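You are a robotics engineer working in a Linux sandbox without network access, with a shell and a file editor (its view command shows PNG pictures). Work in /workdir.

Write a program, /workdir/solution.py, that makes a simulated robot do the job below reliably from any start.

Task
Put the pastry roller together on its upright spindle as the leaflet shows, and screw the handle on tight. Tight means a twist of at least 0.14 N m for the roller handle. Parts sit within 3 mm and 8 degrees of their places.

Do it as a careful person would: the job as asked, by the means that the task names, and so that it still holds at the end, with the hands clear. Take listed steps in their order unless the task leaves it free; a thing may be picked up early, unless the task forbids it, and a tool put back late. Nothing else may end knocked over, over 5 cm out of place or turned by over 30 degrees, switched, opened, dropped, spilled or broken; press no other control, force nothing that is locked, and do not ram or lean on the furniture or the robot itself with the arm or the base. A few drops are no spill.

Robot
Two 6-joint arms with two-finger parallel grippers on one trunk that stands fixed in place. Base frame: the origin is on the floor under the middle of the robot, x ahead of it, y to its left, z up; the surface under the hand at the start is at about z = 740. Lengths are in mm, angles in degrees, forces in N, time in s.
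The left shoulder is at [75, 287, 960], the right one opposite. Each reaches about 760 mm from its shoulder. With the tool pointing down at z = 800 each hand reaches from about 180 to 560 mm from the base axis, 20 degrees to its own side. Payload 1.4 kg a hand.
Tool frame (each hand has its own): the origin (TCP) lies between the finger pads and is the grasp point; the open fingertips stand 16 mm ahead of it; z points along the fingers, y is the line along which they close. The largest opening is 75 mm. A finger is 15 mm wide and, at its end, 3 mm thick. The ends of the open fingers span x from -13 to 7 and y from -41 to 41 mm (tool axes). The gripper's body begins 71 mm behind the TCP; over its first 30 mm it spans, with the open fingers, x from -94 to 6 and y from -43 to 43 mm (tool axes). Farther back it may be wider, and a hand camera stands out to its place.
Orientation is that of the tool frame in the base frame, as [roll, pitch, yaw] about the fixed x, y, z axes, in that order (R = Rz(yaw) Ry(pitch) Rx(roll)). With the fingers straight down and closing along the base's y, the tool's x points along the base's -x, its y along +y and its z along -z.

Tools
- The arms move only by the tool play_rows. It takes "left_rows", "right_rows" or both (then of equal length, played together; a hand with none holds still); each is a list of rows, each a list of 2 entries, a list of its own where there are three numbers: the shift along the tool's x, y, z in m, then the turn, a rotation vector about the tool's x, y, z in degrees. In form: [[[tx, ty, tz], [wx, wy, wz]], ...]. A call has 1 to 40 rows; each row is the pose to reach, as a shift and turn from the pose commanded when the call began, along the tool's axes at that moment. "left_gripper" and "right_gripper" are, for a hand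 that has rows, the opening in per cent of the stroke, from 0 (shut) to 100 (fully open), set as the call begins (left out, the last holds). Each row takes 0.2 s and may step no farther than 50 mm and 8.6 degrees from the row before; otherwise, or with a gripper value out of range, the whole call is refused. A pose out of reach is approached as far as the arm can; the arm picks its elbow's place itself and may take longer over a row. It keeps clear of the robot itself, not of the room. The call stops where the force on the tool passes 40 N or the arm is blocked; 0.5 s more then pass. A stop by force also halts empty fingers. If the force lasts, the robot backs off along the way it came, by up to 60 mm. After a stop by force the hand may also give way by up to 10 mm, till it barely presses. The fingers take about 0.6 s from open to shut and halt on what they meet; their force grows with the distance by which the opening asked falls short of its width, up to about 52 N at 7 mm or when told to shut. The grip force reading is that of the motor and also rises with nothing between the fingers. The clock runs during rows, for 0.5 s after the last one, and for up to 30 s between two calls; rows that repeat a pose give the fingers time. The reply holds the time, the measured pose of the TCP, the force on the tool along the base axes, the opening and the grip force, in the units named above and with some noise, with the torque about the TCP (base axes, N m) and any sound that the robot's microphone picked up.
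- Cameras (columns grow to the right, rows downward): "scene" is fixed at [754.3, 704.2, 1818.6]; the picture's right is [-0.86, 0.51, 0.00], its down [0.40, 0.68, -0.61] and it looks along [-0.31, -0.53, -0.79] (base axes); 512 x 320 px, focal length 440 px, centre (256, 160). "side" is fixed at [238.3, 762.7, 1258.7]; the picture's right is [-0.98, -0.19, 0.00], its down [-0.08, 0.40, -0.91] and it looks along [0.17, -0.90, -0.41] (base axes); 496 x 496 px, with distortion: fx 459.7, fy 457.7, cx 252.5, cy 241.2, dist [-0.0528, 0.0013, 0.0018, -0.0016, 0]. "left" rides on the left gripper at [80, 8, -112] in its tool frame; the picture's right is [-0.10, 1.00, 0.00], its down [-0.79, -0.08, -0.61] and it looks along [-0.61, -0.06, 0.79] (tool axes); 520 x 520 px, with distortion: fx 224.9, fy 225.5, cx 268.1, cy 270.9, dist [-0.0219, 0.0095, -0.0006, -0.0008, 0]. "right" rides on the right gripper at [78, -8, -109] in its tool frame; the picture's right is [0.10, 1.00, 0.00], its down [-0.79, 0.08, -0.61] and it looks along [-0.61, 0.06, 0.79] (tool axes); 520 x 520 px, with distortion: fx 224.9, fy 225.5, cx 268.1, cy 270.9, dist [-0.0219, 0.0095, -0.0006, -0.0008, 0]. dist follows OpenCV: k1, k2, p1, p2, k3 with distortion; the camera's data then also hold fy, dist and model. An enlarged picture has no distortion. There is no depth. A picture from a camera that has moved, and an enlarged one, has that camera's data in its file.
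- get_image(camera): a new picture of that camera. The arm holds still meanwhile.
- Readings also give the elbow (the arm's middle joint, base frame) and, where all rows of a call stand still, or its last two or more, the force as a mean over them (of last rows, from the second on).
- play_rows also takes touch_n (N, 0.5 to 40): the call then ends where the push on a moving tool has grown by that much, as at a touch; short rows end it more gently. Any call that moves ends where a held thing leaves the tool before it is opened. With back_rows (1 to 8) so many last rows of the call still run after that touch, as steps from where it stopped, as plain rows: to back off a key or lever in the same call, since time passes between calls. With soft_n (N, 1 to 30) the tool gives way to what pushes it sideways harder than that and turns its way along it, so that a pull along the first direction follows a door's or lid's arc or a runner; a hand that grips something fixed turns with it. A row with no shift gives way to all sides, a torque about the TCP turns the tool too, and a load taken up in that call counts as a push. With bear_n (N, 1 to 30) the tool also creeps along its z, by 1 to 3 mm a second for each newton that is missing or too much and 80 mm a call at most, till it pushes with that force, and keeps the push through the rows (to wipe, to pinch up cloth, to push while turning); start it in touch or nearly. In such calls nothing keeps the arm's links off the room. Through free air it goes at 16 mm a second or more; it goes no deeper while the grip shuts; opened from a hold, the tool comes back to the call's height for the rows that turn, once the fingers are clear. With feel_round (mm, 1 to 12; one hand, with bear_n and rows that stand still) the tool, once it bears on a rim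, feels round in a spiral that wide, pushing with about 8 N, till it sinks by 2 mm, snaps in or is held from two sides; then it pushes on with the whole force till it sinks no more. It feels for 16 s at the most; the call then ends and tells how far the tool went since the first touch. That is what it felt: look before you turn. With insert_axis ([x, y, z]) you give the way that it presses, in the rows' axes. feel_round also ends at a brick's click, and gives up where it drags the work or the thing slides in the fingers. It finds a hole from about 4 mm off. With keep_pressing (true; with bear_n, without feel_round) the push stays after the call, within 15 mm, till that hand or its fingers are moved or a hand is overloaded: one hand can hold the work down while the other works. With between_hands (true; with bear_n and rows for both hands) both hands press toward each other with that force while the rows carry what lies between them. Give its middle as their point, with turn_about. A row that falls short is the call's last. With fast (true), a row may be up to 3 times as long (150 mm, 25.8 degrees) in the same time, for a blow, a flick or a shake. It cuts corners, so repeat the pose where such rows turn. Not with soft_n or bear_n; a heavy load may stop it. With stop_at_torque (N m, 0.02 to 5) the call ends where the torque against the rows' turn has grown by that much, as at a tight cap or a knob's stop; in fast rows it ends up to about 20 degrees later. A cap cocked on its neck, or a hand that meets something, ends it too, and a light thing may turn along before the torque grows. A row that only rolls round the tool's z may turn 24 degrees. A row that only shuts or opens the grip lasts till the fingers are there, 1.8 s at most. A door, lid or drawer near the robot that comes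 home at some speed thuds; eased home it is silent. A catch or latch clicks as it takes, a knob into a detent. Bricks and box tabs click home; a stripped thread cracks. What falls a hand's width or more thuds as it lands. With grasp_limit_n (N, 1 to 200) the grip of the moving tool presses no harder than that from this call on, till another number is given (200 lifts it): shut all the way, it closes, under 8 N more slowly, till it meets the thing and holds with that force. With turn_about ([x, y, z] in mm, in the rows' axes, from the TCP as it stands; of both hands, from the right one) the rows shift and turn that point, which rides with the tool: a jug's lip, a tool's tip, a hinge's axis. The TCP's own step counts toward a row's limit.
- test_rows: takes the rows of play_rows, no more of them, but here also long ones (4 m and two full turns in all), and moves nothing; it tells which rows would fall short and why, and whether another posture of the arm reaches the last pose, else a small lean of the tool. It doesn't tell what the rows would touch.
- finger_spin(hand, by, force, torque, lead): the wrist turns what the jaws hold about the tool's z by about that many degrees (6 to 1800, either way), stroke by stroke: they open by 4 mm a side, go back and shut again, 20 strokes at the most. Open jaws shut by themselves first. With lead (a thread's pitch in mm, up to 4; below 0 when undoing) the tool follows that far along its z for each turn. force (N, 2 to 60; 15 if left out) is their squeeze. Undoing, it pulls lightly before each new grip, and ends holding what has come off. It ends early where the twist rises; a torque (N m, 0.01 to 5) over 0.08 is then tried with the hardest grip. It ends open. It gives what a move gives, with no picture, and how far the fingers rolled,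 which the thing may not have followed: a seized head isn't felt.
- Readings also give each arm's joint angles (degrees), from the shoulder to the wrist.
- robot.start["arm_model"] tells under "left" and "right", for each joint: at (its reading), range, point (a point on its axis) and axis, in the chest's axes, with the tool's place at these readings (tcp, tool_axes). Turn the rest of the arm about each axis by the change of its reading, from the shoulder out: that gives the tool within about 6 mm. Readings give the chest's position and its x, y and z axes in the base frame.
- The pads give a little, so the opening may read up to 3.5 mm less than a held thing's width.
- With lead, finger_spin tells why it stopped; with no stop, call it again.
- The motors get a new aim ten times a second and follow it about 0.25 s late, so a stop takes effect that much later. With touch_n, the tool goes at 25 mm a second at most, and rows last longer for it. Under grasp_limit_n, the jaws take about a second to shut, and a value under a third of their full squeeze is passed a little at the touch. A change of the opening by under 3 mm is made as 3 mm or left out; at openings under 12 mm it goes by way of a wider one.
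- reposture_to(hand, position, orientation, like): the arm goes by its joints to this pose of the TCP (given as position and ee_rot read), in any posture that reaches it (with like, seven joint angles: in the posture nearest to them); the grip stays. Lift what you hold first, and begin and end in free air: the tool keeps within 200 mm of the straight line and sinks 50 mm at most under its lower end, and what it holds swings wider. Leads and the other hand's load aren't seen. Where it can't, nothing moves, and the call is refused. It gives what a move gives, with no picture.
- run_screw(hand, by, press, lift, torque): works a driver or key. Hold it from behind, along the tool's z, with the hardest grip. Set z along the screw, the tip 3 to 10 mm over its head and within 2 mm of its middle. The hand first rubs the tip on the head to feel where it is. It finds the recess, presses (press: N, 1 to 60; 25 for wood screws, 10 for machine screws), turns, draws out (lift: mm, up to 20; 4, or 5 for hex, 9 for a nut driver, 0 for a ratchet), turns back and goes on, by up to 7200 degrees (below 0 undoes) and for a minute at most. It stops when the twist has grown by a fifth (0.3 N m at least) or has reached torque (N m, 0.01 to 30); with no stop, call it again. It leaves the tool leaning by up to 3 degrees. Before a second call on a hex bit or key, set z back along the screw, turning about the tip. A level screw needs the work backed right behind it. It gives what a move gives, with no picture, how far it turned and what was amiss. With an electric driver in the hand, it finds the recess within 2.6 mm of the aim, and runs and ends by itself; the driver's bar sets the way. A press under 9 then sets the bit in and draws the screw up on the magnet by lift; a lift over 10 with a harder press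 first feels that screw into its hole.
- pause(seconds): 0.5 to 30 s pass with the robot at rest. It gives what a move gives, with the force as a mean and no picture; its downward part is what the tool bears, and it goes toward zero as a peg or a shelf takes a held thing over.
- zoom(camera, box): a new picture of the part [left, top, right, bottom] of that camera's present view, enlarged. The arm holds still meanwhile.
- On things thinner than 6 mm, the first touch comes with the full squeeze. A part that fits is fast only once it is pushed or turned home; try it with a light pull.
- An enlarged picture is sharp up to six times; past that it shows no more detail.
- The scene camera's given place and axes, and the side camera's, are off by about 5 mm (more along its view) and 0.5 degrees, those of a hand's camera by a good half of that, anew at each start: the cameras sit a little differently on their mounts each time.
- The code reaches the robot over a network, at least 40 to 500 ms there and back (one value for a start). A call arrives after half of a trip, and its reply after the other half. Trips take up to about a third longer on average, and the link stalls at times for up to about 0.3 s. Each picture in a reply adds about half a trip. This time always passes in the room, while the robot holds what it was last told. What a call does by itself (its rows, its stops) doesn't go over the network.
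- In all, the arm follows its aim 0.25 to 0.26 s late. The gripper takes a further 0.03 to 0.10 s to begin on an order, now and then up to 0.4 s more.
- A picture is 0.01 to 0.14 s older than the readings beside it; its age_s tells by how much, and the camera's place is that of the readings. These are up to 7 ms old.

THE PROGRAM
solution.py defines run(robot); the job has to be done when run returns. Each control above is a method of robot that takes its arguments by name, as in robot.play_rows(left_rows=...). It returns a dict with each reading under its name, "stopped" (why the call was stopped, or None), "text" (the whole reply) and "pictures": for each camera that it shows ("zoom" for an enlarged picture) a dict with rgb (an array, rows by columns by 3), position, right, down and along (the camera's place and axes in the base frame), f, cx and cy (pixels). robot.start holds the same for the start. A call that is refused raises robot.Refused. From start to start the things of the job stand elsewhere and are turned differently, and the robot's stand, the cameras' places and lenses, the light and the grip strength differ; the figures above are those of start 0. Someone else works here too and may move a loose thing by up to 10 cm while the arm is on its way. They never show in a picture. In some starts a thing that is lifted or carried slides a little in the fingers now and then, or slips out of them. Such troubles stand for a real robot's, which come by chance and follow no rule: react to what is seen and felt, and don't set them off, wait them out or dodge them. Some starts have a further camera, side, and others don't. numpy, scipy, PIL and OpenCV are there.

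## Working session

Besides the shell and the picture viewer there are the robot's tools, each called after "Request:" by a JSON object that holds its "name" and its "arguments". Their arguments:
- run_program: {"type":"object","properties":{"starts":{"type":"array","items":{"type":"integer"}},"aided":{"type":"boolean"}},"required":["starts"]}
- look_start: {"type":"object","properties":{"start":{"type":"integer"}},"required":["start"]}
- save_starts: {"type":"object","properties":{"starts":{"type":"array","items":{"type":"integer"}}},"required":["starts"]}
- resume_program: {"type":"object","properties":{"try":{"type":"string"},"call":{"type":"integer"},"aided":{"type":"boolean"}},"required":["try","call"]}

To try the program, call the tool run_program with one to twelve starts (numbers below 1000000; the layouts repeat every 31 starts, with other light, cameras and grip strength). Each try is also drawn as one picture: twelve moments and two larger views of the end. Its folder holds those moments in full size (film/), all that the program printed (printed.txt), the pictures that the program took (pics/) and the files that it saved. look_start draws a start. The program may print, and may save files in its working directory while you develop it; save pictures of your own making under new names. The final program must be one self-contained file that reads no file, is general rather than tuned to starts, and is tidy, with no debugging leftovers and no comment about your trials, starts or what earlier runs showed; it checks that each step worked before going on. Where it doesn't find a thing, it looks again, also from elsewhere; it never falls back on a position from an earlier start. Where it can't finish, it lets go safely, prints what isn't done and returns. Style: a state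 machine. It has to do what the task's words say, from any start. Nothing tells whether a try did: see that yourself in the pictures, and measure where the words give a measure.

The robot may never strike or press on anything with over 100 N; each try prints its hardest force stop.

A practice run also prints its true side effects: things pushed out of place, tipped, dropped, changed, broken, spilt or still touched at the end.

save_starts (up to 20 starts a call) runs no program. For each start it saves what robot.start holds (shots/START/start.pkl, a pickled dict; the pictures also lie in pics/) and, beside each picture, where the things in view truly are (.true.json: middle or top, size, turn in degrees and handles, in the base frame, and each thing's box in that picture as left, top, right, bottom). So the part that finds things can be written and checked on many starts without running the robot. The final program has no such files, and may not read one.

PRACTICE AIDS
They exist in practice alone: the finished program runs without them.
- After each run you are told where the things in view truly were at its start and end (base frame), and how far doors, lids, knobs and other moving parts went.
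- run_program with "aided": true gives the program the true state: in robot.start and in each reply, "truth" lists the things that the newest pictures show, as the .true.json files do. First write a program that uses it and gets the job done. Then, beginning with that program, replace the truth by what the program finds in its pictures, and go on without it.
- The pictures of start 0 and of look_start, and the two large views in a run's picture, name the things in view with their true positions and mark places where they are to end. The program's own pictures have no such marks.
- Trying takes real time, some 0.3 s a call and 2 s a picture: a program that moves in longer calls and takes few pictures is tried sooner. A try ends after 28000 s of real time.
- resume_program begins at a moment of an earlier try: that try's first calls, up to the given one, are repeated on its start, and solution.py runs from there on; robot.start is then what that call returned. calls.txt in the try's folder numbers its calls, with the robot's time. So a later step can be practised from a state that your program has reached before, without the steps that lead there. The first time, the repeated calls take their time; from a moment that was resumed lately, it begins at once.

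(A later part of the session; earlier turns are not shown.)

View /tmp/m.png

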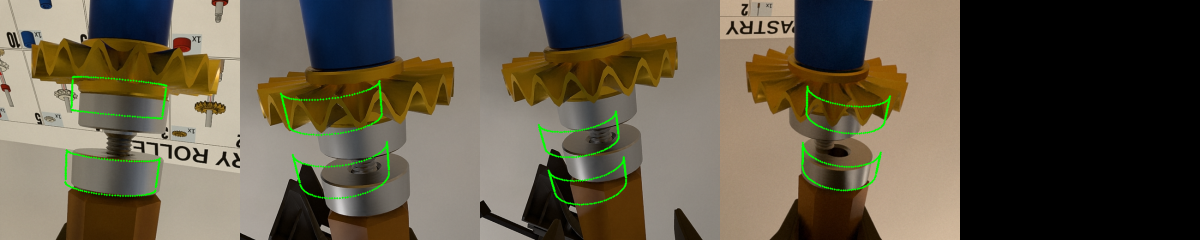

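```bash
cd /workdir/dev; cat src/a_geom.py src/c_arm.py
```

```text
"""Assemble the pastry roller on its upright spindle and screw its handle tight.

The work is done by the state machine Job, at the end of this file:

    at first       calibrate
    for each part  choose > approach > take (> lay_aside > choose) > align > enter (> retry > align)
    for a ring     thread > inspect
    for the handle set_on > engage > tug (> retry) > regrip > screw (> regrip) > finish
    on a setback   recover > lay_aside, tug, survey or revisit; after too many setbacks, give_up

Lengths are in mm, angles in degrees and forces in N.  A pose is a pair (point, axes).
"""
from copy import copy
from dataclasses import dataclass, field
from functools import lru_cache, partial
from itertools import combinations, product, takewhile

import cv2
import numpy as np
from scipy import ndimage
from scipy.optimize import least_squares, linear_sum_assignment, nnls
from scipy.spatial.transform import Rotation

# ---------------------------------------------------------------- the job

TABLE = 740.0
UP = np.array([0.0, 0.0, 1.0])


@dataclass(frozen=True)
class Kind:
    """A sort of part: the colour by which it is told, its size, and its radius without teeth."""
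    name: str
    colour: str
    radius: float
    height: float
    hub: float = None


CRIMPER = Kind("crimping wheel", "brass", 26.0, 12.0, 13.1)
SPIKED = Kind("spiked wheel", "pale", 26.0, 12.0, 18.1)
LONG = Kind("long spacer", "blue", 11.0, 18.0, 11.0)
SHORT = Kind("short spacer", "red", 11.0, 10.0, 11.0)
COLLAR = Kind("end collar", "pale", 13.0, 9.0, 13.0)
HANDLE = Kind("roller handle", "orange", 15.0, 75.0)
PLATE = Kind("spindle plate", "navy", 60.0, 8.0)

# The leaflet's order on the spindle, from the bottom up.
LEAFLET = (CRIMPER, LONG, SPIKED, SHORT, SPIKED, SHORT, SPIKED, LONG, CRIMPER, COLLAR, HANDLE)

SEAT = TABLE + 83.0       # where the first wheel rests
SHOULDER = TABLE + 208.0  # where the plain shaft ends and its thread begins
TIP = TABLE + 218.0
SHAFT_RADIUS = 5.0
FERRULE_RADIUS, FERRULE_LENGTH = 13.94, 10.0  # the handle's steel end

FINGERTIP = np.array([7.0, 0.0, 16.0])  # midway between the fingers' near corners, tool axes
LENS = np.array([80.0, 0.0, -111.0])    # about where the hand's camera is


def top_of(stack):
    """The height that some parts reach on the spindle; each beds a little into the one below."""
    return SEAT + sum(kind.height - 0.08 for kind in stack)


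# ---------------------------------------------------------------- geometry


def unit(v):
    return np.asarray(v, float) / np.linalg.norm(v, axis=-1, keepdims=True)


def turn(vector):
    """The rotation matrix of a rotation vector."""
    return cv2.Rodrigues(np.radians(np.asarray(vector, float)))[0]


def turn_vector(matrix):
    return Rotation.from_matrix(matrix).as_rotvec(degrees=True)


def turn_between(a, b):
    """The least rotation that takes direction a to direction b."""
    axis = np.cross(a, b)
    size = np.linalg.norm(axis)
    return turn(axis / max(size, 1e-9) * np.degrees(np.arctan2(size, np.dot(a, b))))


def angle_between(a, b):
    return np.degrees(np.arccos(np.clip(np.dot(unit(a), unit(b)), -1, 1)))


def heading(v):
    return np.degrees(np.arctan2(v[1], v[0]))


def level_direction(yaw):
    return np.array([np.cos(np.radians(yaw)), np.sin(np.radians(yaw)), 0.0])


def wrap(angle, period=360.0):
    return (angle + period / 2) % period - period / 2


def flat_distance(a, b):
    return np.linalg.norm(np.asarray(a)[..., :2] - np.asarray(b)[..., :2], axis=-1)


def hand_axes(yaw, lean):
    """Tool axes with the fingers leaning from the plumb line toward yaw and closing level."""
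    return turn([0, 0, yaw]) @ turn([0, 180 - lean, 0])


def lean_of(up):
    """The lean of a hand for which the plumb line points that way up, in tool axes."""
    return np.degrees(np.arctan2(-up[0], -up[2]))


def between(a, b, step=30.0, swing=6.0):
    """Poses along the straight way from pose a to pose b, without a itself."""
    shift, spin = b[0] - a[0], turn_vector(b[1] @ a[1].T)
    n = int(max(1, np.ceil(np.linalg.norm(shift) / step), np.ceil(np.linalg.norm(spin) / swing)))
    return [(a[0] + shift * k / n, turn(spin * k / n) @ a[1]) for k in range(1, n + 1)]


# ---------------------------------------------------------------- the arm's build

UPPER_ARM, FOREARM, WRIST_LINK = 264.0, 252.25, 74.0
SHOULDER_OUT, ELBOW_BEND = 20.0, 13.76
WRIST = np.array([-44.1, 0.0, -166.3])  # where the last two axes cross, in the tool frame
RANGES = np.array([[-148, 173], [-88, 118], [2, 175], [-88, 88], [2, 178], [-118, 118]], float)


def arm_root(side):
    """The first joint's axis at shoulder height; side is 1 for left and -1 for right."""
    return np.array([60.0, 300.0 * side, 960.0])


def arm_chain(side, q):
    """Shoulder, elbow and both wrist points, and the tool's axes, for joint angles q."""
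    swing = turn([0, 0, -side * q[0]])
    slope = np.radians([90, q[1], q[1] + q[2] - ELBOW_BEND, q[1] + q[2] + q[3]])
    links = np.c_[np.sin(slope), np.zeros(4), np.cos(slope)]
    links *= np.array([SHOULDER_OUT, UPPER_ARM, FOREARM, WRIST_LINK])[:, None]
    axes = (swing @ turn([0, np.degrees(slope[3]), 0]) @ turn([side * (90 - q[4]), 0, 0])
            @ turn([0, 0, -side * q[5]]))
    return arm_root(side) + np.cumsum(links, axis=0) @ swing.T, axes


def forward(side, q):
    points, axes = arm_chain(side, q)
    return points[3] - axes @ WRIST, axes


def inverse(side, pose, reserve=0.0):
    """Joint angles for a pose, and by how much the arm could still stretch there.

    The angles stop short of the pose if that would leave less than a reserve.
    """
    wrist = pose[0] + pose[1] @ WRIST - arm_root(side)
    swing = heading(wrist)
    axes = turn([0, 0, -swing]) @ pose[1]
    pitch = np.arctan2(axes[0, 2], axes[2, 2]) % (2 * np.pi)
    splay = -np.degrees(np.arcsin(np.clip(axes[1, 2], -1, 1)))
    roll = heading((turn([-splay, 0, 0]) @ turn([0, -np.degrees(pitch), 0]) @ axes)[:, 0])
    out = np.hypot(wrist[0], wrist[1]) - SHOULDER_OUT - WRIST_LINK * np.sin(pitch)
    rise = wrist[2] - WRIST_LINK * np.cos(pitch)
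    slack = UPPER_ARM + FOREARM - np.hypot(out, rise)
    span = UPPER_ARM + FOREARM - max(slack, reserve)
    fold = np.arccos(np.clip((span ** 2 - UPPER_ARM ** 2 - FOREARM ** 2)
                             / (2 * UPPER_ARM * FOREARM), -1, 1))
    lift = np.arctan2(out, rise) - np.arctan2(FOREARM * np.sin(fold),
                                              UPPER_ARM + FOREARM * np.cos(fold))
    lift, fold, pitch = np.degrees([lift, fold, pitch])
    q = [-side * swing, lift, fold + ELBOW_BEND, pitch - lift - fold - ELBOW_BEND,
         90 - side * splay, -side * roll]
    return np.array(q), slack


# ---------------------------------------------------------------- the arms

# A joint's aim less its reading, while the joint turns back and while it turns forth.
TRAILING = np.array([[-0.36, -1.9, -1.1, -1.25, -1.1, -0.75], [0.3, 1.3, 1.05, 1.05, 1.1, 0.75]])
MIDWAY = np.array([5.0, 45.0, 80.0, 55.0, 90.0, 5.0])  # a posture in the middle of the arm's reach


class Setback(Exception):
    """A step did not work out; the message says what was seen or felt."""


def rows_for(start, poses):
    """Rows for as many poses as one call takes, which must stay well within half a turn."""
    point, axes = start
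    rows = ([((p - point) @ axes / 1000).tolist(), turn_vector(axes.T @ r).tolist()]
            for p, r in poses[:40])
    return list(takewhile(lambda row: np.linalg.norm(row[1]) < 150, rows))


class Arm:
    """An arm with its calibration, and moves that allow for the friction in its joints."""

    def __init__(self, robot, name):
        self.robot, self.name, self.side = robot, name, 1 if name == "left" else -1
        self.offsets = np.zeros(6)  # zero errors of the joints
        self.shift = np.zeros(3)    # from the arm's given place to its true one
        self.trim = np.zeros(3)     # what adds to that shift near the thing that is being taken
        self.mount = np.zeros(3)    # from the camera's given place to its true one, tool axes
        self.lag, self.forth = TRAILING.copy(), np.zeros(6, int)
        self.lens = self.wood = self.partner = None
        self.tip = None             # where this arm has seen the spindle's tip
        self.restart(robot.start)

    def note(self, reply):
        axes = Rotation.from_euler("xyz", reply[self.name + "_ee_rot"], degrees=True).as_matrix()
        self.read = np.array(reply[self.name + "_position"], float), axes
        self.q = inverse(self.side, self.read)[0]
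        self.gap = reply[self.name + "_finger_gap"]
        self.twist = reply[self.name + "_ft_torque"][2]
        self.reply = reply

    def restart(self, reply, known=False):
        """Take the measured pose for the commanded one, as the robot does after a stop."""
        self.note(reply)
        self.aim, self.aim_known = self.read, known

    def set_errors(self, errors):
        """Calibrate by the joints' zero errors and the TCP's error in the middle of its reach."""
        self.offsets = errors[:6]
        self.shift = (errors[6:] + forward(self.side, MIDWAY)[0]
                      - forward(self.side, MIDWAY + self.offsets)[0])

    def pose_at(self, q):
        point, axes = forward(self.side, q + self.offsets)
        return point + self.shift + self.trim, axes

    @property
    def pose(self):
        return self.pose_at(self.q)

    def reconcile(self, thing, seen):
        """Share a miss out between the arm's trim and a thing's place, whose height is known."""
        share = (thing.point - seen) * [0.6, 0.6, 1]
        self.trim, thing.point = self.trim + share, seen + share

    def bearing(self, point):
        return heading(point - arm_root(self.side))

    def posture(self, pose):
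        """The joint readings that truly put the tool at a pose, and the arm's slack there."""
        q, stretch = inverse(self.side, (pose[0] - self.shift - self.trim, pose[1]), 1.0)
        return q - self.offsets, stretch

    def joints_for(self, pose, spare=3.0, slack=2.0):
        """The posture for a pose, if it leaves the joints spare degrees and the arm some slack."""
        q, stretch = self.posture(pose)
        inside = np.all(q > RANGES[:, 0] + spare) and np.all(q < RANGES[:, 1] - spare)
        return q if inside and stretch > slack else None

    def line(self, goal, step, start=None):
        """The joint path along the straight way to a pose."""
        return self.path(between(start or self.pose, goal, step, max(step / 4, 1.0)))

    def path(self, poses):
        path = [self.joints_for(pose, 1.5, -6.0) for pose in poses]
        if any(q is None for q in path):
            raise Setback(f"the {self.name} arm can't reach that way")
        return path

    def play(self, aims, **options):
        """Command a run of poses, and say whether all were played."""
        steps = [step for a, b in zip([self.aim] + aims, aims) for step in between(a, b, 45.0, 8.0)]
        while steps:
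            rows = rows_for(self.aim, steps)
            order = {self.name + "_rows": rows}
            moving = np.abs(rows).max() > 1e-6
            if moving and self.aim_known and "fall short" in self.robot.test_rows(**order)["text"]:
                self.aim_known = False
                raise Setback(f"the {self.name} arm would fall short of a pose")
            reply = self.robot.play_rows(**order, **options)
            self.note(reply)
            self.aim, steps = steps[len(rows) - 1], steps[len(rows):]
            # A row that falls short ends the call too, but only the reply's text says so.
            if (reply["stopped"] or "out of reach" in reply["text"]
                    or np.linalg.norm(self.aim[0] - self.read[0]) > 45):
                self.restart(reply, "now the measured one" in (reply["stopped"] or ""))
                self.partner.restart(reply)
                return False
        return True

    def aim_for(self, q):
        """The pose to command for joint aims, within their ranges and short of a straight elbow."""
        q = np.clip(q, *(RANGES + [0.5, -0.5]).T)
        return forward(self.side, np.r_[q[:2], max(q[2], ELBOW_BEND + 5), q[3:]])

    @property
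    def trail(self):
        return inverse(self.side, self.aim)[0] - self.q

    def follow(self, path, free=False, **options):
        """Go along a joint path, each joint led by as much as it trails; say whether it got there.

        A move through free air also shows by how much the joints trail at present.
        """
        aims, last, onward = [], self.q, np.zeros(6)
        lag = self.trail  # a joint that stays put keeps its aim
        for q in path:
            turning = abs(q - last) > 0.02
            forth = np.where(turning, q > last, self.forth).astype(int)
            lag = np.where(turning | (not self.aim_known), self.lag[forth, range(6)], lag)
            if not aims:
                aims.append(self.aim_for(last + lag))
            aims.append(self.aim_for(q + lag))
            onward = np.where(forth == self.forth, onward, 0) + abs(q - last)
            last, self.forth = q, forth
        done = self.play(aims + [aims[-1]] * min(len(path), 2), **options)
        if done and free and self.aim_known:
            self.lag[self.forth, range(6)] += 0.8 * np.clip(last - self.q, -1, 1) * (onward > 1.2)
        return done

    def check_aim(self):
        """In free air, give the aim up as unknown if it seems farther off than friction allows."""
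        if np.abs(self.trail - np.clip(self.trail, *TRAILING)).max() > 2.8:
            self.lag, self.aim_known = TRAILING.copy(), False
            self.aim = self.aim_for(self.q + TRAILING[self.forth, range(6)])

    def move(self, path, **options):
        """Follow a path that should be free."""
        if not self.follow(path, free=True, **options):
            raise Setback(f"the {self.name} arm was held up: "
                          f"{self.reply['stopped'] or 'a pose was out of its reach'}")

    def shift_by(self, shift, step, **options):
        return self.follow(self.line((self.pose[0] + shift, self.pose[1]), step), **options)

    def sink_to(self, z, way):
        """Go down along a line to a height, and aim on by as much as the joints stay behind."""
        path = self.line((self.pose[0] + (z - self.pose[0][2]) * way, self.pose[1]), 3.0)
        going = self.follow(path)
        for _ in range(2):
            if going and self.pose[0][2] > z + 4:
                further = np.clip(path[-1] - self.q, -0.8, 0.8)
                going = self.play([self.aim_for(self.q + self.trail + share * further)
                                   for share in (0.4, 0.7, 1, 1)])

    def nudge(self, pose, local, within):
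        """Creep up on a nearby pose till a point of the tool is plumb over its place there.

        Each joint only turns on the way that it last went, in which friction has no slack.
        """
        def error(q):
            point, axes = self.pose_at(q)
            return np.r_[point - pose[0] + (axes - pose[1]) @ local,
                         turn_vector(axes @ pose[1].T)] * [1, 1, 0.2, 0.3, 0.3, 0.1]

        for _ in range(4):
            off, ways = error(self.q), np.diag(2.0 * self.forth - 1)
            slopes = np.array([error(self.q + way) - off for way in ways]).T
            steps = nnls(np.r_[slopes, 0.5 * np.eye(6)], np.r_[-off, np.zeros(6)])[0]
            gain = np.linalg.norm((slopes @ steps)[:2])
            if np.linalg.norm(off[:2]) < within or gain < within / 2:
                break
            self.follow([self.q + steps @ ways])
        return np.linalg.norm(error(self.q)[:2])

    def reset_aim(self, q):
        """Command a posture outright, so that the aim is known again."""
        aim = forward(self.side, q)
        self.robot.reposture_to(
            hand=self.name, position=aim[0].tolist(),
            like=list(self.reply[self.name + "_joint angles"]),
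            orientation=Rotation.from_matrix(aim[1]).as_euler("xyz", degrees=True).tolist())
        self.note(self.robot.pause(seconds=0.8))
        self.aim, self.aim_known = aim, True

    def grip(self, gap, **options):
        """Set the fingers to an opening, with the arm at rest."""
        opening = {self.name + "_gripper": float(np.clip(gap / 0.75, 0, 100))}
        for _ in range(2):
            if self.play([self.aim] * 6, **opening, **options):
                break

    def look(self):
        """A wide picture from the hand's camera."""
        view = View(self.robot.get_image(camera=self.name)["pictures"][self.name], self, self.wood)
        self.lens = copy(view)
        return view

    def zoom(self, points, margin):
        """An enlarged picture that shows some points with a margin round them."""
        self.lens.ride(self.q)
        pixels = self.lens.pixels(points)
        depth = ((np.array(points) - self.lens.origin) @ self.lens.axes[:, 2]).min()
        margin *= self.lens.focal[0] / depth
        half = np.clip(np.ptp(pixels, axis=0).max() / 2 + margin, 44, 255)
        middle = np.clip((pixels.min(axis=0) + pixels.max(axis=0)) / 2, half, self.lens.size - half)
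        reply = self.robot.zoom(camera=self.name, box=np.r_[middle - half, middle + half].tolist())
        return View(reply["pictures"]["zoom"], self, self.wood)
```

```bash
cd /workdir/dev; cat src/b_view.py src/d_survey.py
```

```text
# ---------------------------------------------------------------- pictures


class View:
    """A picture with its lens and the camera's pose."""

    def __init__(self, picture, arm=None, wood=None):
        self.rgb = picture["rgb"]
        self.focal = np.array([picture["f"], picture.get("fy", picture["f"])], float)
        self.centre = np.array([picture["cx"], picture["cy"]], float)
        self.dist = np.array(picture.get("dist", np.zeros(5)), float)
        self.origin = np.array(picture["position"], float)
        self.axes = np.array([picture["right"], picture["down"], picture["along"]], float).T
        self.size = np.array(self.rgb.shape[1::-1])
        self.given, self.arm = (self.origin, self.axes), arm
        if arm:
            point, axes = arm.read
            self.given = (self.origin - point) @ axes, axes.T @ self.axes
            self.ride(arm.q)
        logs = np.log(cv2.GaussianBlur(self.rgb.astype(np.float32), (0, 0), 0.8) + 6)
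        tint = np.dstack([logs[..., 0] - logs[..., 1], logs[..., 2] - logs[..., 1], logs[..., 1]])
        self.wood = wood_tint(tint) if wood is None else wood
        self.tint = tint - self.wood  # redness, blueness and lightness against the table's wood

    def ride(self, q):
        """Put a hand's camera where its arm truly holds it at joint readings q."""
        point, axes = self.arm.pose_at(q)
        self.q, self.axes = q, axes @ self.given[1]
        self.origin = point + axes @ (self.given[0] + self.arm.mount)

    def set_errors(self, errors):
        """Mend a fixed camera's given pose by a turn and a shift."""
        self.origin, self.axes = self.given[0] + errors[3:], turn(errors[:3]) @ self.given[1]

    def pixels(self, points):
        local = (np.asarray(points, float) - self.origin) @ self.axes
        x, y = np.moveaxis(local[..., :2] / np.maximum(local[..., 2:], 1.0), -1, 0)
        k1, k2, p1, p2, k3 = self.dist
        r2 = np.minimum(x * x + y * y, 4.0)
        gain = 1 + r2 * (k1 + r2 * (k2 + r2 * k3))
        bent = np.stack([x * gain + 2 * p1 * x * y + p2 * (r2 + 2 * x * x),
                         y * gain + p1 * (r2 + 2 * y * y) + 2 * p2 * x * y], axis=-1)
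        return bent * self.focal + self.centre

    def local_rays(self, pixels):
        plain = (np.asarray(pixels, float).reshape(-1, 1, 2) - self.centre) / self.focal
        plain = cv2.undistortPoints(plain, np.eye(3), self.dist)[:, 0]
        return unit(np.c_[plain, np.ones(len(plain))])

    def rays(self, pixels):
        return self.local_rays(pixels) @ self.axes.T

    def on_level(self, pixels, z):
        """Where the rays through pixels meet the level plane at height z."""
        rays = self.rays(pixels)
        return self.origin + rays * ((z - self.origin[2]) / np.minimum(rays[:, 2:], -1e-3))

    def shows(self, pixels, margin=0):
        return np.all((pixels >= margin) & (pixels <= self.size - 1 - margin), axis=-1)

    def look_up(self, image, points):
        """The values of an image of this view at points in space; zero outside it."""
        pixels = self.pixels(points)
        at = np.clip(np.round(pixels), 0, self.size - 1).astype(int)
        return image[at[..., 1], at[..., 0]] * self.shows(pixels)

    def share(self, colour, points):
        return self.look_up(self.mask(colour), points).mean()

    def mask(self, colour):
        red, blue, light = np.moveaxis(self.tint, -1, 0)
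        if colour == "red":
            return grown((red > 0.45) & (light > -2.6)) & (red > 0.3)
        if colour == "blue":
            return grown((red < -0.4) & (blue > 0.7)) & (blue > 0.42)
        if colour == "navy":
            return (red < -0.17) & (blue > 0.27) & (blue < 0.8) & (light < -0.8)
        if colour == "pale":
            bluish = grown((red < -0.33) & (blue > 0.45), 3)
            return (red < -0.06) & (blue > 0.13) & (light > -0.8) & ~bluish
        if colour == "brass":
            return (blue < -0.45) & (red < 0.08 - 0.09 * blue) & (light > -1.4)
        if colour == "orange":
            return (blue < -0.3) & (red >= 0.08 - 0.09 * blue) & (red < 0.5) & (light > -1.6)
        wood = (abs(red) < 0.07) & (abs(blue + 0.05) < 0.17) & (light > -0.9)
        if colour == "wood":
            return wood
        # Wood in any light: its colour deepens in the shade.
        shade = np.clip(-light, 0, None)
        shaded = (abs(red - 0.12 * shade) < 0.06) & (abs(blue + 0.45 * shade) < 0.17) & (shade < 1)
        return wood | shaded


def grown(mask, by=2):
    return ndimage.binary_dilation(mask, iterations=by)


def wood_tint(tint):
    """The table's own tint in a wide picture, which takes out the camera's colour cast."""
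    red, blue, light = np.moveaxis(tint, -1, 0)
    woody = (red > 0.12) & (red < 0.38) & (blue > -0.68) & (blue < -0.25) & (light > 4.2)
    if woody.sum() < 500:
        woody = light > np.median(light)
    return np.median(tint[woody], axis=0)


# ---------------------------------------------------------------- finding things


@dataclass(eq=False)
class Thing:
    """A part somewhere: its middle and its axis (a handle's points to its steel end)."""
    kind: Kind
    point: np.ndarray
    axis: np.ndarray


def outlines(mask, least=10):
    """The convex outline of each whole blob in a mask, with the share of it that is filled."""
    mask = cv2.morphologyEx(mask.astype(np.uint8), cv2.MORPH_CLOSE, np.ones((3, 3), np.uint8))
    for contour in cv2.findContours(mask, cv2.RETR_EXTERNAL, cv2.CHAIN_APPROX_SIMPLE)[0]:
        hull = cv2.convexHull(contour)
        area = cv2.contourArea(hull)
        corners = hull[:, 0]
        if area >= least and corners.min() > 0 and np.all(corners < np.array(mask.shape[::-1]) - 1):
            yield corners.astype(float), cv2.contourArea(contour) / area


def middle_of(outline):
    moments = cv2.moments(outline[:, :2].astype(np.float32))
    if moments["m00"] < 1:
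        return outline.mean(axis=0)
    return np.r_[moments["m10"] / moments["m00"], moments["m01"] / moments["m00"], outline[0, 2]]


def wood_around(view, wood, outline, gap=9.0):
    """The share of bare table on a line that runs round an outline."""
    middle = middle_of(outline)
    ways = np.array([level_direction(yaw) for yaw in range(0, 360, 12)])
    reach = ((outline - middle) @ ways.T).max(axis=0)
    return view.look_up(wood, middle + ways * (reach[:, None] + gap)).mean()


# What of a lying ring shows in its colour: height of its middle, width, and thickness.
RING_LOOKS = {CRIMPER: (7, 49, 8), SPIKED: (8, 43, 9), LONG: (9, 22, 18), SHORT: (5, 22, 10),
              COLLAR: (7, 25, 5)}


def find_rings(view, wood):
    for kind, (height, width, thickness) in RING_LOOKS.items():
        for corners, _ in outlines(view.mask(kind.colour)):
            outline = view.on_level(corners, TABLE + height)
            middle = middle_of(outline)
            away = (middle - view.origin) * [1, 1, 0]
            stretch = np.linalg.norm(away) / (view.origin[2] - middle[2])
            across = np.ptp(outline @ np.cross(UP, unit(away))) / width
            along = np.ptp(outline @ unit(away)) / (width + thickness * stretch)
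            if (stretch < 4 and 0.72 < across < 1.3 and 0.62 < along < 1.35
                    and wood_around(view, wood, outline) > 0.55):
                yield Thing(kind, np.r_[middle[:2], TABLE + kind.height / 2], UP)


def find_plates(view, wood):
    for corners, _ in outlines(view.mask("navy"), 60):
        outline = view.on_level(corners, TABLE + 6)
        middle, sides, yaw = cv2.minAreaRect(outline[:, :2].astype(np.float32))
        if (100 < max(sides) < 150 and 65 < min(sides) < 110
                and wood_around(view, wood, outline) > 0.45):
            yield Thing(PLATE, np.r_[middle, TABLE + 4],
                        level_direction(yaw + (90 if sides[1] > sides[0] else 0)))


def handle_body(middle, axis):
    """The corners of the wooden part of a handle that lies on one of its six faces."""
    side = np.cross(UP, axis)
    six = np.radians(np.arange(0, 360, 60))
    section = HANDLE.radius * (np.outer(np.cos(six), side) + np.outer(np.sin(six), UP))
    return middle + np.r_[section - 37.5 * axis, section + 27.5 * axis]


def overlap(a, b):
    """Intersection over union of the convex hulls of two sets of pixels."""
    a, b = (cv2.convexHull(p.astype(np.float32)) for p in (a, b))
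    both = cv2.intersectConvexConvex(a, b)[0]
    return both / (cv2.contourArea(a) + cv2.contourArea(b) - both + 1e-6)


def find_handles(view, wood):
    pale = cv2.blur(view.mask("pale").astype(np.float32), (3, 3))
    for corners, filled in outlines(view.mask("orange"), 40):
        outline = view.on_level(corners, TABLE + 14)
        middle = middle_of(outline)
        if filled < 0.7 or not 45 < np.ptp(outline, axis=0).max() < 160:
            continue
        fit, yaw = max((overlap(corners, view.pixels(handle_body(
            middle + 5 * level_direction(yaw), level_direction(yaw)))), yaw)
            for yaw in range(0, 180, 5))
        if fit < 0.6 or wood_around(view, wood, outline) < 0.65:
            continue
        ends = level_direction(yaw) * [[1], [-1]]
        cap = np.array(list(product((34, 38, 42), (-7, 0, 7), (0, 6, 11))), float)
        steel = [view.look_up(pale, middle + cap @ [end, np.cross(UP, end), UP]).mean()
                 for end in ends]
        axis = ends[np.argmax(steel)]
        yield Thing(HANDLE, middle + 5 * axis, axis * max(np.ptp(steel), 0.01))


def find_things(view):
    """All that looks like a part lying on the table in a wide picture."""
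    wood = view.mask("shaded wood")
    handles = list(find_handles(view, wood))
    caps = [h.point + end * 32 * unit(h.axis) for h in handles for end in (1, -1)]
    rings = [ring for ring in find_rings(view, wood)
             if ring.kind is not COLLAR or all(flat_distance(ring.point, cap) > 17 for cap in caps)]
    return [thing for thing in handles + rings + list(find_plates(view, wood))
            if 100 < thing.point[0] < 900 and abs(thing.point[1]) < 650]


# ---------------------------------------------------------------- the survey

# How large errors are likely to be: an arm's joints and its TCP; a fixed camera's axes and place.
ARM_SPREAD = (0.5, 0.6, 0.6, 3.0, 2.5, 2.5, 2.5, 2.5, 2.5)
CAMERA_SPREAD = (0.5, 0.5, 0.5, 6.0, 6.0, 6.0)


class Sighting:
    """A thing seen in one view, kept as a ray so that it follows the view's corrections."""

    def __init__(self, view, thing):
        self.view, self.kind, self.axis, self.z = view, thing.kind, thing.axis, thing.point[2]
        self.ray = unit((thing.point - view.origin) @ view.axes)

    @property
    def point(self):
        ray = self.view.axes @ self.ray
        return self.view.origin + ray * (self.z - self.view.origin[2]) / min(ray[2], -0.05)

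    def miss(self, point):
        """How far from this sighting a point would show, in pixels."""
        return (unit((point - self.view.origin) @ self.view.axes) - self.ray) * self.view.focal[0]


def sightings_in(views):
    return [Sighting(view, thing) for view in views for thing in find_things(view)]


def remount(views):
    """Let the views from the hands follow a change of their arms' calibration."""
    for view in views:
        if view.arm:
            view.ride(view.q)


def rough_errors(arm, sightings):
    """The wrist errors, on a coarse grid, at which most sightings of a kind fall together."""
    seen = [s for s in sightings if s.view.arm in (arm, None)]

    def sight_lines(errors):
        arm.set_errors(errors)
        remount({s.view for s in seen})
        lines = [(s.view.origin - s.z * UP, s.view.axes @ s.ray) for s in seen]
        return np.reshape(lines, (-1, 2, 3))

    grid = np.pad(lattice([7.5, 6, 6], [5, 4, 4]), ((0, 0), (3, 3)))
    lines = sight_lines(np.zeros(9))
    lines = lines + np.tensordot(grid, [sight_lines(one) - lines for one in np.eye(9)], 1)
    origins, rays = lines[:, :, 0], lines[:, :, 1]
    places = origins - rays * origins[..., 2:] / np.minimum(rays[..., 2:], -0.05)
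    score = -0.01 * (grid ** 2).sum(axis=1)
    for (i, a), (j, b) in combinations(enumerate(seen), 2):
        if a.kind is b.kind and a.view is not b.view:
            score += np.exp(-0.5 * (flat_distance(places[:, i], places[:, j]) / 16) ** 2)
    return grid[np.argmax(score)]


def gather(sightings, within):
    """Groups of sightings of one thing each, the best supported first."""
    points = np.array([s.point for s in sightings]).reshape(-1, 3)
    kinds = np.array([s.kind.name for s in sightings])
    gaps = np.where(kinds[:, None] == kinds, flat_distance(points[:, None], points), np.inf)
    left, groups = np.ones(len(sightings), bool), []
    while left.any():
        seed = np.argmax((np.exp(-2 * (gaps / within) ** 2) * left).sum(axis=1) * left)
        members = left & (gaps[seed] < within)
        groups.append([s for s, member in zip(sightings, members) if member])
        left &= ~members
    return groups


def place_of(group):
    return np.median([s.point for s in group], axis=0)


def adjust(errors, views, groups):
    """Refine the errors of arms and fixed cameras so that all views agree on where things are."""
    groups = [group for group in groups if len(group) > 1]
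    spreads = [ARM_SPREAD if isinstance(owner, Arm) else CAMERA_SPREAD for owner in errors]
    places = np.array([place_of(group) for group in groups]).reshape(-1, 3)

    def misses(x):
        *parts, flat = np.split(x, np.cumsum([len(spread) for spread in spreads]))
        for owner, part in zip(errors, parts):
            errors[owner] = part
            owner.set_errors(part)
        remount(views)
        places[:, :2] = flat.reshape(-1, 2)
        seen = [s.miss(place) * (0.4 if s.kind in (PLATE, HANDLE) else 1.0)
                for place, group in zip(places, groups) for s in group]
        return np.r_[0.7 * np.concatenate(parts) / np.concatenate(spreads), np.ravel(seen)]

    start = np.concatenate([*errors.values(), places[:, :2].ravel()])
    misses(least_squares(misses, start, loss="soft_l1", x_scale="jac", ftol=1e-4).x)


def calibrate(arms, views):
    sightings = sightings_in(views)
    errors = {arm: rough_errors(arm, sightings) for arm in arms}
    for arm in arms:
        arm.set_errors(errors[arm])
    remount(views)
    errors.update({view: np.zeros(6) for view in views if not view.arm})
    for within in (35.0, 15.0):
        adjust(errors, views, gather(sightings_in(views), within))


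def before_spindle(view, point, spindle):
    """Whether a point shows where the spindle and its stack may stand in a view."""
    shaft = spindle + np.outer(np.linspace(10, TIP - TABLE, 30), UP) - view.origin
    return np.min(np.linalg.norm(np.cross(shaft, unit(point - view.origin)), axis=1)) < 24


def thing_of(group):
    kind, axes = group[0].kind, np.array([s.axis for s in group])
    if kind is PLATE:
        axes = axes * np.sign(axes @ axes[0])[:, None]
    return Thing(kind, place_of(group), unit(axes.sum(axis=0) + 1e-6 * axes[0]))


def shows_bare(view, thing):
    """Whether a view shows nothing but wood where a thing should be."""
    radius = 0.75 * min(thing.kind.radius, 18)
    rim = [thing.point + radius * level_direction(yaw) for yaw in range(0, 360, 30)]
    return view.share("wood", rim) > 0.8


def take_stock(views, plate=None):
    """The spindle's plate and the loose things that the views agree on, the surest first."""
    sightings = sightings_in(views)
    plates = gather([s for s in sightings if s.kind is PLATE], 25.0)
    if plate is None and plates:
        plate = thing_of(plates[0])
    if plate is None:
        return None, []
    loose = [s for s in sightings
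             if s.kind is not PLATE and not before_spindle(s.view, s.point, plate.point)]
    things = []
    for group in gather(loose, 18.0):
        thing = thing_of(group)
        if (len(group) >= min(2, len(views))
                and len(group) > sum(shows_bare(view, thing) for view in views)
                and all(room_between(thing, other) > -5 for other in things + [plate])):
            things.append(thing)
    return plate, things


def distance_to(thing, points):
    """The signed distance of points from a thing that lies on the table."""
    away = np.asarray(points, float) - thing.point
    height = abs(away[..., 2]) - (14.0 if thing.kind is HANDLE else thing.kind.height / 2)
    if thing.kind in (PLATE, HANDLE):
        length, width = (60.0, 40.0) if thing.kind is PLATE else (37.5, 15.0)
        sides = [abs(away @ thing.axis) - length, abs(away @ np.cross(UP, thing.axis)) - width]
    else:
        sides = [np.linalg.norm(away[..., :2], axis=-1) - thing.kind.radius]
    sides = np.array(sides + [height])
    return np.linalg.norm(np.maximum(sides, 0), axis=0) + np.minimum(sides.max(axis=0), 0)


def room_between(a, b):
    """The gap between two things on the table; below zero they would overlap."""
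    ends = np.outer([-23, 0, 23], a.axis) if a.kind is HANDLE else np.zeros((1, 3))
    gap = distance_to(b, (a.point + ends) * [1, 1, 0] + b.point[2] * UP)
    return gap.min() - a.kind.radius
```

```bash
cd /workdir/dev; cat src/e_room.py src/f_plan.py
```

```text
# ---------------------------------------------------------------- room to move

FINGER = ((16, -5, 3), (8, -12, 4.5), (-2, -22, 6.5), (-12, -30, 9), (-25, -42, 14),
          (-39, -54, 20), (-52, -82, 25))  # sections: z, farthest x, thickness
NO_BALLS = np.zeros((0, 4))
PARKED = np.array([-4.0, -28.0, 100.0, 78.0, 90.0, 0.0])
PLATFORM_FRONT, PLATFORM_LOW, PLATFORM_TOP = 162.0, 790.0, 865.0  # the slab on which the arms stand


@lru_cache(maxsize=None)
def hand_balls(side, gap):
    """Balls (x, y, z, radius) in the tool frame that cover the hand."""
    balls = [(x, way * (gap / 2 + out), z, 0 if z > -20 else 4)
             for z, far, thickness in FINGER for x in np.linspace(7, far, 3 + (far < -50) * 2)
             for way in (1, -1) for out in (0, thickness)]
    balls += [(x, y, -75, 16) for x in np.linspace(-82, -7, 5) for y in np.linspace(-32, 32, 4)]
    balls += [(-44, 0, z, 34) for z in range(-100, -201, -25)]
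    balls += [(x, 5 * side, -121, 8) for x in range(0, 80, 15)]  # the camera's stalk
    balls += [(87 + 0.79 * a + 0.61 * b, 7 * side + y, -121 + 0.61 * a - 0.79 * b, 6)
              for a, b, y in product((-7, 7), repeat=3)]
    return np.array(balls)


def placed(balls, pose):
    return np.c_[pose[0] + balls[:, :3] @ pose[1].T, balls[:, 3]]


def arm_balls(arm, q, gap, load=NO_BALLS):
    """Balls in the base frame that cover an arm, its hand and the balls of its load."""
    balls = placed(np.r_[hand_balls(arm.side, round(gap)), load], arm.pose_at(q))
    shoulder, elbow, wrist, cuff = arm_chain(arm.side, q + arm.offsets)[0] + arm.shift
    outward = unit(np.cross(cuff - wrist, level_direction(-arm.side * q[0] + 90)))
    links = np.r_[np.linspace(shoulder, elbow, 4), np.linspace(elbow, wrist, 8),
                  np.linspace(wrist, cuff, 3), [cuff + 55 * outward]]
    return np.r_[balls, np.c_[links, np.full(len(links), 38.0)]]


def off_platform(balls):
    """The least gap from balls to the robot's own platform."""
    x, _, z, radii = balls.T
    gaps = np.hypot(np.maximum(x - PLATFORM_FRONT, 0), z - np.clip(z, PLATFORM_LOW, PLATFORM_TOP))
    return (gaps - radii).min()


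def off_robot(arm, q, gap, balls):
    """The gap to the platform from an arm's balls, and from where the robot reads its hand."""
    as_read = placed(hand_balls(arm.side, round(gap)), forward(arm.side, q))
    return off_platform(np.r_[balls, as_read])


def way_up(point):
    """The shift for each mm of rise from a point on the table, which slants off the platform."""
    return UP + [np.clip((PLATFORM_FRONT + 50 - point[0]) / 40, 0, 1), 0, 0]


def apart(balls, others):
    """The least gap between the larger balls of two sets."""
    a, b = balls[balls[:, 3] > 5], others[others[:, 3] > 5]
    return (np.linalg.norm(a[:, None, :3] - b[:, :3], axis=-1) - a[:, 3:] - b[:, 3]).min()


def signed_distance(mask):
    return ndimage.distance_transform_edt(~mask) - ndimage.distance_transform_edt(mask)


class Bench:
    """What stands on the table, and how much room it leaves."""
    CELL, CORNER, CELLS = 4.0, np.array([100.0, -700.0]), (220, 350)
    CLUTTER_HEIGHT = 45.0

    def __init__(self):
        self.plate, self.things, self.stack = None, [], []
        self.bare = np.zeros(self.CELLS, bool)
        self.clutter = self.backdrop = np.zeros(self.CELLS)
        cells = np.moveaxis(np.indices(self.CELLS), 0, -1) * self.CELL + self.CORNER
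        self.grid = np.dstack([cells, np.full(self.CELLS, TABLE)])

    @property
    def top(self):
        return top_of(self.stack)

    def on_spindle(self, z):
        return np.r_[self.plate.point[:2], z]

    def with_only(self, things):
        bench = copy(self)
        bench.things = things
        return bench

    def chart(self, views):
        """Chart as clutter all that is neither bare table nor a known thing.

        Clutter well behind the spindle, such as the leaflet, is taken to rise steeply.
        """
        for view in views:
            self.bare |= view.look_up(view.mask("wood"), self.grid)
        for thing in self.things + [self.plate]:
            self.bare |= distance_to(thing, self.grid) < 22
        clutter = ndimage.binary_opening(~self.bare, np.ones((3, 3)))
        self.clutter = signed_distance(clutter) * self.CELL
        behind = ndimage.binary_opening(clutter & (self.grid[..., 0] > self.plate.point[0] + 130),
                                        np.ones((10, 10)))
        self.backdrop = signed_distance(behind) * self.CELL

    def charted(self, chart, points):
        cells = np.round((points[..., :2] - self.CORNER) / self.CELL)
        cells = np.clip(cells, 0, np.array(self.CELLS) - 1).astype(int)
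        return chart[cells[..., 0], cells[..., 1]]

    def room(self, balls, but=None):
        """The least gap from balls to the spindle, the clutter and all things but one."""
        points, height = balls[:, :3], balls[:, 2] - TABLE
        gaps = [np.maximum(self.charted(self.clutter, points), height - self.CLUTTER_HEIGHT),
                0.93 * self.charted(self.backdrop, points) + 0.37 * height]
        gaps += [distance_to(thing, points) for thing in self.things + [self.plate]
                 if thing is not but]
        aside = flat_distance(points, self.plate.point)
        gaps += [np.hypot(np.maximum(aside - radius, 0), np.maximum(points[:, 2] - z, 0)) - 4
                 for radius, z in ((26.0 if self.stack else 21.0, self.top), (SHAFT_RADIUS, TIP))]
        return (np.min(gaps, axis=0) - balls[:, 3]).min()

    def recognise(self, view, near):
        """For the known things round a point that a close view shows, how they show there."""
        seen = [thing for thing in take_stock([view], self.plate)[1]
                if flat_distance(thing.point, near) < 170]
        moved = np.array([[min(flat_distance(a.point, b.point), 130) if a.kind is b.kind else 130
                           for b in self.things] for a in seen])
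        pairs = zip(*linear_sum_assignment(moved.reshape(len(seen), len(self.things))))
        return {self.things[j]: seen[i] for i, j in pairs if moved[i, j] < 130}


def clearance(bench, arm, q, gap, other, load=NO_BALLS):
    """The room that an arm has in a posture, with the balls of the other arm given."""
    balls = arm_balls(arm, q, gap, load)
    return min(bench.room(balls), (balls[:, 2] - balls[:, 3]).min() - TABLE - 12,
               off_robot(arm, q, gap, balls) - 4, apart(balls, other) - 30)


def sweep(a, b):
    """A measure, in degrees, of how far the arm moves between postures."""
    return np.max(abs(b - a) * [1, 1, 1, 0.7, 0.6, 0.5], axis=-1)


def joint_path(stops, step=3.0):
    path = []
    for a, b in zip(stops, stops[1:]):
        count = int(np.ceil(sweep(a, b) / step + 1e-6))
        path += [a + (b - a) * (k + 1) / count for k in range(count)]
    return path


def find_stops(start, goal, free):
    """Postures from start to goal with free ways between them, by growing a tree from each end."""
    chance = np.random.default_rng(0)
    trees = [[start]], [[goal]]
    for attempt in range(1200):
        grown_tree, other = trees if attempt % 2 else trees[::-1]
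        branch = grown_tree[chance.integers(len(grown_tree))]
        if attempt:
            step = chance.normal([0, -0.8, 0, 0.2, 0, 0], [0.5, 0.8, 1, 1, 0.4, 0.4])
            q = np.clip(branch[-1] + step * chance.choice([4, 10, 20]), *(RANGES + [5, -5]).T)
            if q[0] < min(start[0], goal[0], 0) or not free(branch[-1], q):
                continue
            branch = branch + [q]
            grown_tree.append(branch)
        nearest = min(other, key=lambda stops: sweep(stops[-1], branch[-1]))
        if free(branch[-1], nearest[-1]):
            stops = branch + nearest[::-1]
            return stops if attempt % 2 else stops[::-1]
    return None


def route(arm, goal, room_at):
    """A joint path to a posture that keeps clear of everything, slower where room is scarce."""
    ends = np.array([arm.q, goal])
    at_ends = np.array([room_at(q) for q in ends])

    def free(a, b):
        share = 0.0
        while share < 1:
            q = a + (b - a) * share
            spare = room_at(q) - min(20.0, *(at_ends - 4 + 0.6 * sweep(ends, q)))
            if spare < 0:
                return False
            share += max(spare / 14, 1.0) / max(sweep(a, b), 1.0)
        return True

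    stops = find_stops(arm.q, goal, free) if at_ends[1] > -3 else None
    if stops is None:
        raise Setback(f"the {arm.name} arm finds no clear way")
    stops, path = [arm.q] + joint_path(stops, 6.0), [arm.q]
    while len(stops) > 1:  # cut the corners
        far = next(k for k in range(len(stops) - 1, 0, -1) if k == 1 or free(stops[0], stops[k]))
        path, stops = path + joint_path([stops[0], stops[far]], 3.0), stops[far:]
    pace = np.clip(np.array([room_at(q) for q in path[1:]]) / 13, 1.2, 3.5)
    time = np.r_[0, np.cumsum(sweep(np.array(path[:-1]), np.array(path[1:])) / pace)]
    rows = np.linspace(0, time[-1], int(time[-1]) + 2)[1:]
    return list(np.array([np.interp(rows, time, joint) for joint in np.array(path).T]).T)


# ---------------------------------------------------------------- planning grasps

HOVER = 50.0  # how high the fingertips stand over a thing before they go down to it
STAND_OFF = 58.0  # how far the open hand draws back from the spindle
LEANS = (*range(-35, 46, 5), 48, 51, 53)  # beyond these the hand would meet the table


@dataclass
class Hold:
    """A thing in the fingers: its middle, its axis and its upward side as it lay, in tool axes."""
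    kind: Kind
    point: np.ndarray
    axis: np.ndarray
    lay: np.ndarray

    @classmethod
    def of(cls, thing, pose):
        """The hold after shutting the fingers, which centre the thing and square a handle."""
        point, axes = pose
        axis = unit(thing.axis @ axes * [1, thing.kind is not HANDLE, 1])
        return cls(thing.kind, (thing.point - point) @ axes * [1, 0, 1], axis, UP @ axes)

    @property
    def up(self):
        """The side that points up on the spindle; a handle's steel end goes down."""
        return -self.axis if self.kind is HANDLE else self.axis

    @property
    def balls(self):
        if self.kind is HANDLE:
            return np.c_[self.point + np.outer(np.linspace(-26, 26, 5), self.axis), np.full(5, 16)]
        return np.c_[self.point + self.kind.radius * np.array(
            [np.cross(self.axis, way) for way in np.r_[np.eye(3), -np.eye(3)]]), np.full(6, 5)]

    def thing(self, pose):
        return Thing(self.kind, pose[0] + pose[1] @ self.point, pose[1] @ self.axis)

    def foot(self, pose):
        """The middle of the face that meets the spindle first."""
        return pose[0] + pose[1] @ (self.point - self.up * self.kind.height / 2)

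    def pose(self, middle, yaw, up):
        """The pose of a hand heading toward yaw that holds the thing there with a side up."""
        axes = hand_axes(yaw, lean_of(up))
        axes = turn_between(axes @ up, UP) @ axes
        return middle - axes @ self.point, axes

    def standing(self, foot, yaw):
        return self.pose(foot + self.kind.height / 2 * UP, yaw, self.up)


@dataclass
class Grasp:
    """A way to take a thing; yaw is the heading at the spindle, if it can go straight there."""
    arm: Arm
    thing: Thing
    axes: np.ndarray
    gap: float
    askew: float = 0.0
    yaw: float = None

    def resembles(self, other):
        return (self.arm is other.arm and flat_distance(self.thing.point, other.thing.point) < 15
                and np.linalg.norm(turn_vector(self.axes @ other.axes.T)) < 20)

    def square_up(self):
        """Turn about the plumb line so that the fingers close square to a handle."""
        across = np.cross(UP, self.thing.axis)
        amiss = wrap(heading(across) - heading(self.axes[:, 1]) + self.askew, 180)
        self.axes = turn(amiss * UP) @ self.axes

    def pose(self, above=0.0):
        """The tool's pose with its lowest corner so high above the table."""
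        corners = np.array(list(product((7, -5), (-self.gap / 2, self.gap / 2), (16,))))
        z, rise = TABLE - (corners @ self.axes[2]).min(), above * way_up(self.thing.point)
        if self.thing.kind is HANDLE:
            middle = self.thing.point - 6 * self.thing.axis
            return middle + (z - middle[2]) / self.axes[2, 2] * self.axes[:, 2] + rise, self.axes
        ahead = unit(np.cross(self.axes[:, 1], UP)) * (5.5 - 0.11 * lean_of(UP @ self.axes))
        return np.r_[(self.thing.point - ahead - self.axes @ FINGERTIP)[:2], z] + rise, self.axes


def grasps_of(arm, thing):
    """Ways to set the fingers round a thing, each with what it costs in awkwardness."""
    width = 2 * thing.kind.radius
    bearing = arm.bearing(thing.point)
    for spare in (24, 13):
        gap, cost = min(width + spare, 75.0), (24 - spare) * 0.8
        if thing.kind is HANDLE:
            for end, lean, roll, askew in product((1, -1), LEANS, (0, 15, -15, 28, -28),
                                                  (0, 20, -20)):
                axes = turn(roll * thing.axis) @ hand_axes(heading(-end * thing.axis) + askew, lean)
                yield (cost + 0.5 * abs(lean + 12) + 2 * abs(roll) + 3 * abs(askew),
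                       Grasp(arm, thing, axes, min(gap + abs(askew) / 2, 75.0), askew))
        else:
            for lean, swing in product(LEANS, np.arange(-105, 106, 7.5)):
                yield (cost + 0.5 * abs(lean - 25) + 4 * max(lean - 45, 0) + 0.12 * abs(swing),
                       Grasp(arm, thing, hand_axes(bearing + swing, lean), gap))


def room_to_see(thing, pose):
    """By how much the hand's camera sees a thing past the edge of the robot's platform."""
    ray = np.linspace(pose[0] + pose[1] @ LENS, thing.point - [thing.kind.radius, 0, 0], 25)
    return off_platform(np.c_[ray, np.zeros(len(ray))]) - 1


def room_for(bench, grasp, spare=5.0):
    """The least room, to other things and to the end of the arm's reach, going down to a grasp."""
    arm, gaps = grasp.arm, []
    for pose in map(grasp.pose, (0.0, 20.0, HOVER)):
        q = arm.joints_for(pose, spare, -4.0)
        if q is None:
            return -np.inf
        balls = arm_balls(arm, q, grasp.gap)
        outward = (arm.side * balls[:, 1] + balls[:, 3]).max()
        if ((balls[:, 2] - balls[:, 3] < TABLE + 3)[balls[:, 3] > 5].any()
                or outward > max(375, arm.side * grasp.thing.point[1] + 130)):
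            return -np.inf
        gaps += [bench.room(balls, grasp.thing), off_robot(arm, q, grasp.gap, balls) - 12,
                 room_to_see(grasp.thing, pose), arm.posture(pose)[1] + 2]
    return min(gaps)


def can_stand(bench, arm, hold, yaw, heights, spare=6.0, back=0.0):
    """Whether an arm can hold a part on the spindle, with its foot at each of some heights."""
    feet = [bench.on_spindle(z) - back * level_direction(yaw) for z in heights]
    qs = [arm.joints_for(hold.standing(foot, yaw), spare, 22.0) for foot in feet]
    return (all(q is not None for q in qs)
            and clearance(bench, arm, qs[0], 50, arm_balls(arm.partner, PARKED, 75)) > 12)


def half_stroke(bench, arm, hold):
    """How far to each side of its bearing an arm can swing round with the handle."""
    bearing = arm.bearing(bench.plate.point)
    return next((swing for swing in (60, 55, 50, 45, 40)
                 if all(can_stand(bench, arm, hold, yaw, [SHOULDER], 10.0)
                        for yaw in (bearing + swing, bearing - swing))), None)


def yaw_at_spindle(bench, arm, hold):
    """A heading with which an arm can put what it holds on the spindle; None if there is none."""
    bearing = arm.bearing(bench.plate.point)
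    if hold.kind is HANDLE:
        fits = (can_stand(bench, arm, hold, bearing, [TIP + 45, SHOULDER])
                and half_stroke(bench, arm, hold)
                and can_stand(bench, arm, hold, bearing, [SHOULDER + 10], back=STAND_OFF))
        return bearing if fits else None
    return next((bearing + swing for swing in (0, 15, -15)
                 if can_stand(bench, arm, hold, bearing + swing, [TIP + 45, TIP - 90])), None)


def plan_grasp(bench, arms, things, failed):
    """The best way to take one of some things, unlike the grasps that have failed.

    It is one that leads straight to the spindle if possible.
    """
    options = [(cost + 0.04 * abs(flat_distance(thing.point, arm_root(arm.side)) - 400)
                + 45 * sum(grasp.resembles(other) for other in failed), grasp)
               for arm in arms for thing in things for cost, grasp in grasps_of(arm, thing)]
    best, least, yaws = None, np.inf, {}
    for cost, grasp in sorted(options, key=lambda option: option[0]):
        if cost >= least:
            break
        room = room_for(bench, grasp)
        if room < 1.0:
            continue
        hold = Hold.of(grasp.thing, grasp.pose())
        key = grasp.arm.name, *np.round(hold.up, 2)
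        if key not in yaws:
            yaws[key] = yaw_at_spindle(bench, grasp.arm, hold) if abs(hold.up[1]) < 0.1 else None
        grasp.yaw = yaws[key]
        cost += 3 * max(12 - room, 0) + (60 if grasp.yaw is None else 0)
        if cost < least:
            best, least = grasp, cost
    return best


def in_the_way(bench, arms, things, failed):
    """The loose neighbours that leave no room for the best way to take one of some things."""
    grasp = plan_grasp(bench.with_only([]), arms, things, failed)
    return [other for other in bench.things
            if grasp and room_for(bench.with_only([other]), grasp) < 1]


def plan_spot(bench, arm, hold, failed):
    """The grasp in which to lay a held thing down where it is easier to take.

    A hand that leans so far that it would meet the table is righted by a few degrees.
    """
    height = 13.0 if hold.kind is HANDLE else hold.kind.height / 2
    spots = bench.grid[::5, ::5].reshape(-1, 3) + height * UP
    room = np.min([bench.charted(bench.clutter, spots), distance_to(bench.plate, spots) - 25]
                  + [distance_to(thing, spots) for thing in bench.things], axis=0)
    room -= 38 if hold.kind is HANDLE else hold.kind.radius
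    costs = (abs(flat_distance(spots, arm_root(arm.side)) - 390)
             + 2 * np.maximum(330 - spots[:, 0], 0)
             + 3 * np.maximum(45 - room, 0) + np.maximum(arm.side * spots[:, 1] - 230, 0)
             + 0.15 * flat_distance(spots, arm.pose[0]) + 1000 * (room < 12)
             + 80 * sum(flat_distance(spots, grasp.thing.point) < 50 for grasp in failed))
    options, gap = [], min(2 * hold.kind.radius + 20, 75.0)
    for k, swing, righted in product(np.argsort(costs)[:150], range(-150, 151, 30), (0, 0.1, 0.2)):
        bearing = arm.bearing(spots[k])
        pose = hold.pose(spots[k], bearing + swing, unit(hold.lay - righted * UP))
        amiss = wrap(heading(pose[1] @ -hold.axis) - bearing) if hold.kind is HANDLE else swing
        options.append((costs[k] + abs(amiss) + 800 * righted,
                        Grasp(arm, hold.thing(pose), pose[1], gap)))
    for cost, grasp in sorted(options, key=lambda option: option[0]):
        if cost < 1000 and room_for(bench, grasp) > 8:
            return grasp
    raise Setback(f"there is no free spot for the {hold.kind.name}")
```

```bash
cd /workdir; ls runs | grep -E '^03[247]' | sed 's/.*start//' | awk '{print $1%31}' | sort -n | uniq -c | awk '{printf "%s:%s ",$2,$1}'; echo; cmp dev/sol.py solution.py; grep -c spy solution.py; df -h /workdir | tail -1
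```

```text
0:1 1:1 2:1 3:1 4:1 5:1 6:1 7:1 8:1 9:1 10:1 11:1 12:1 13:1 14:3 15:1 16:1 17:2 18:1 19:1 20:2 21:1 22:1 23:1 24:1 25:1 26:2 27:1 28:1 29:1 30:1 
0
/dev/vda        252G  6.1G   76G   8% /
```

```bash
cd /workdir/dev; cp ../solution.py solution_038.py; rm -rf src_v11; cp -r src src_v11
```

```text
(no output)
```

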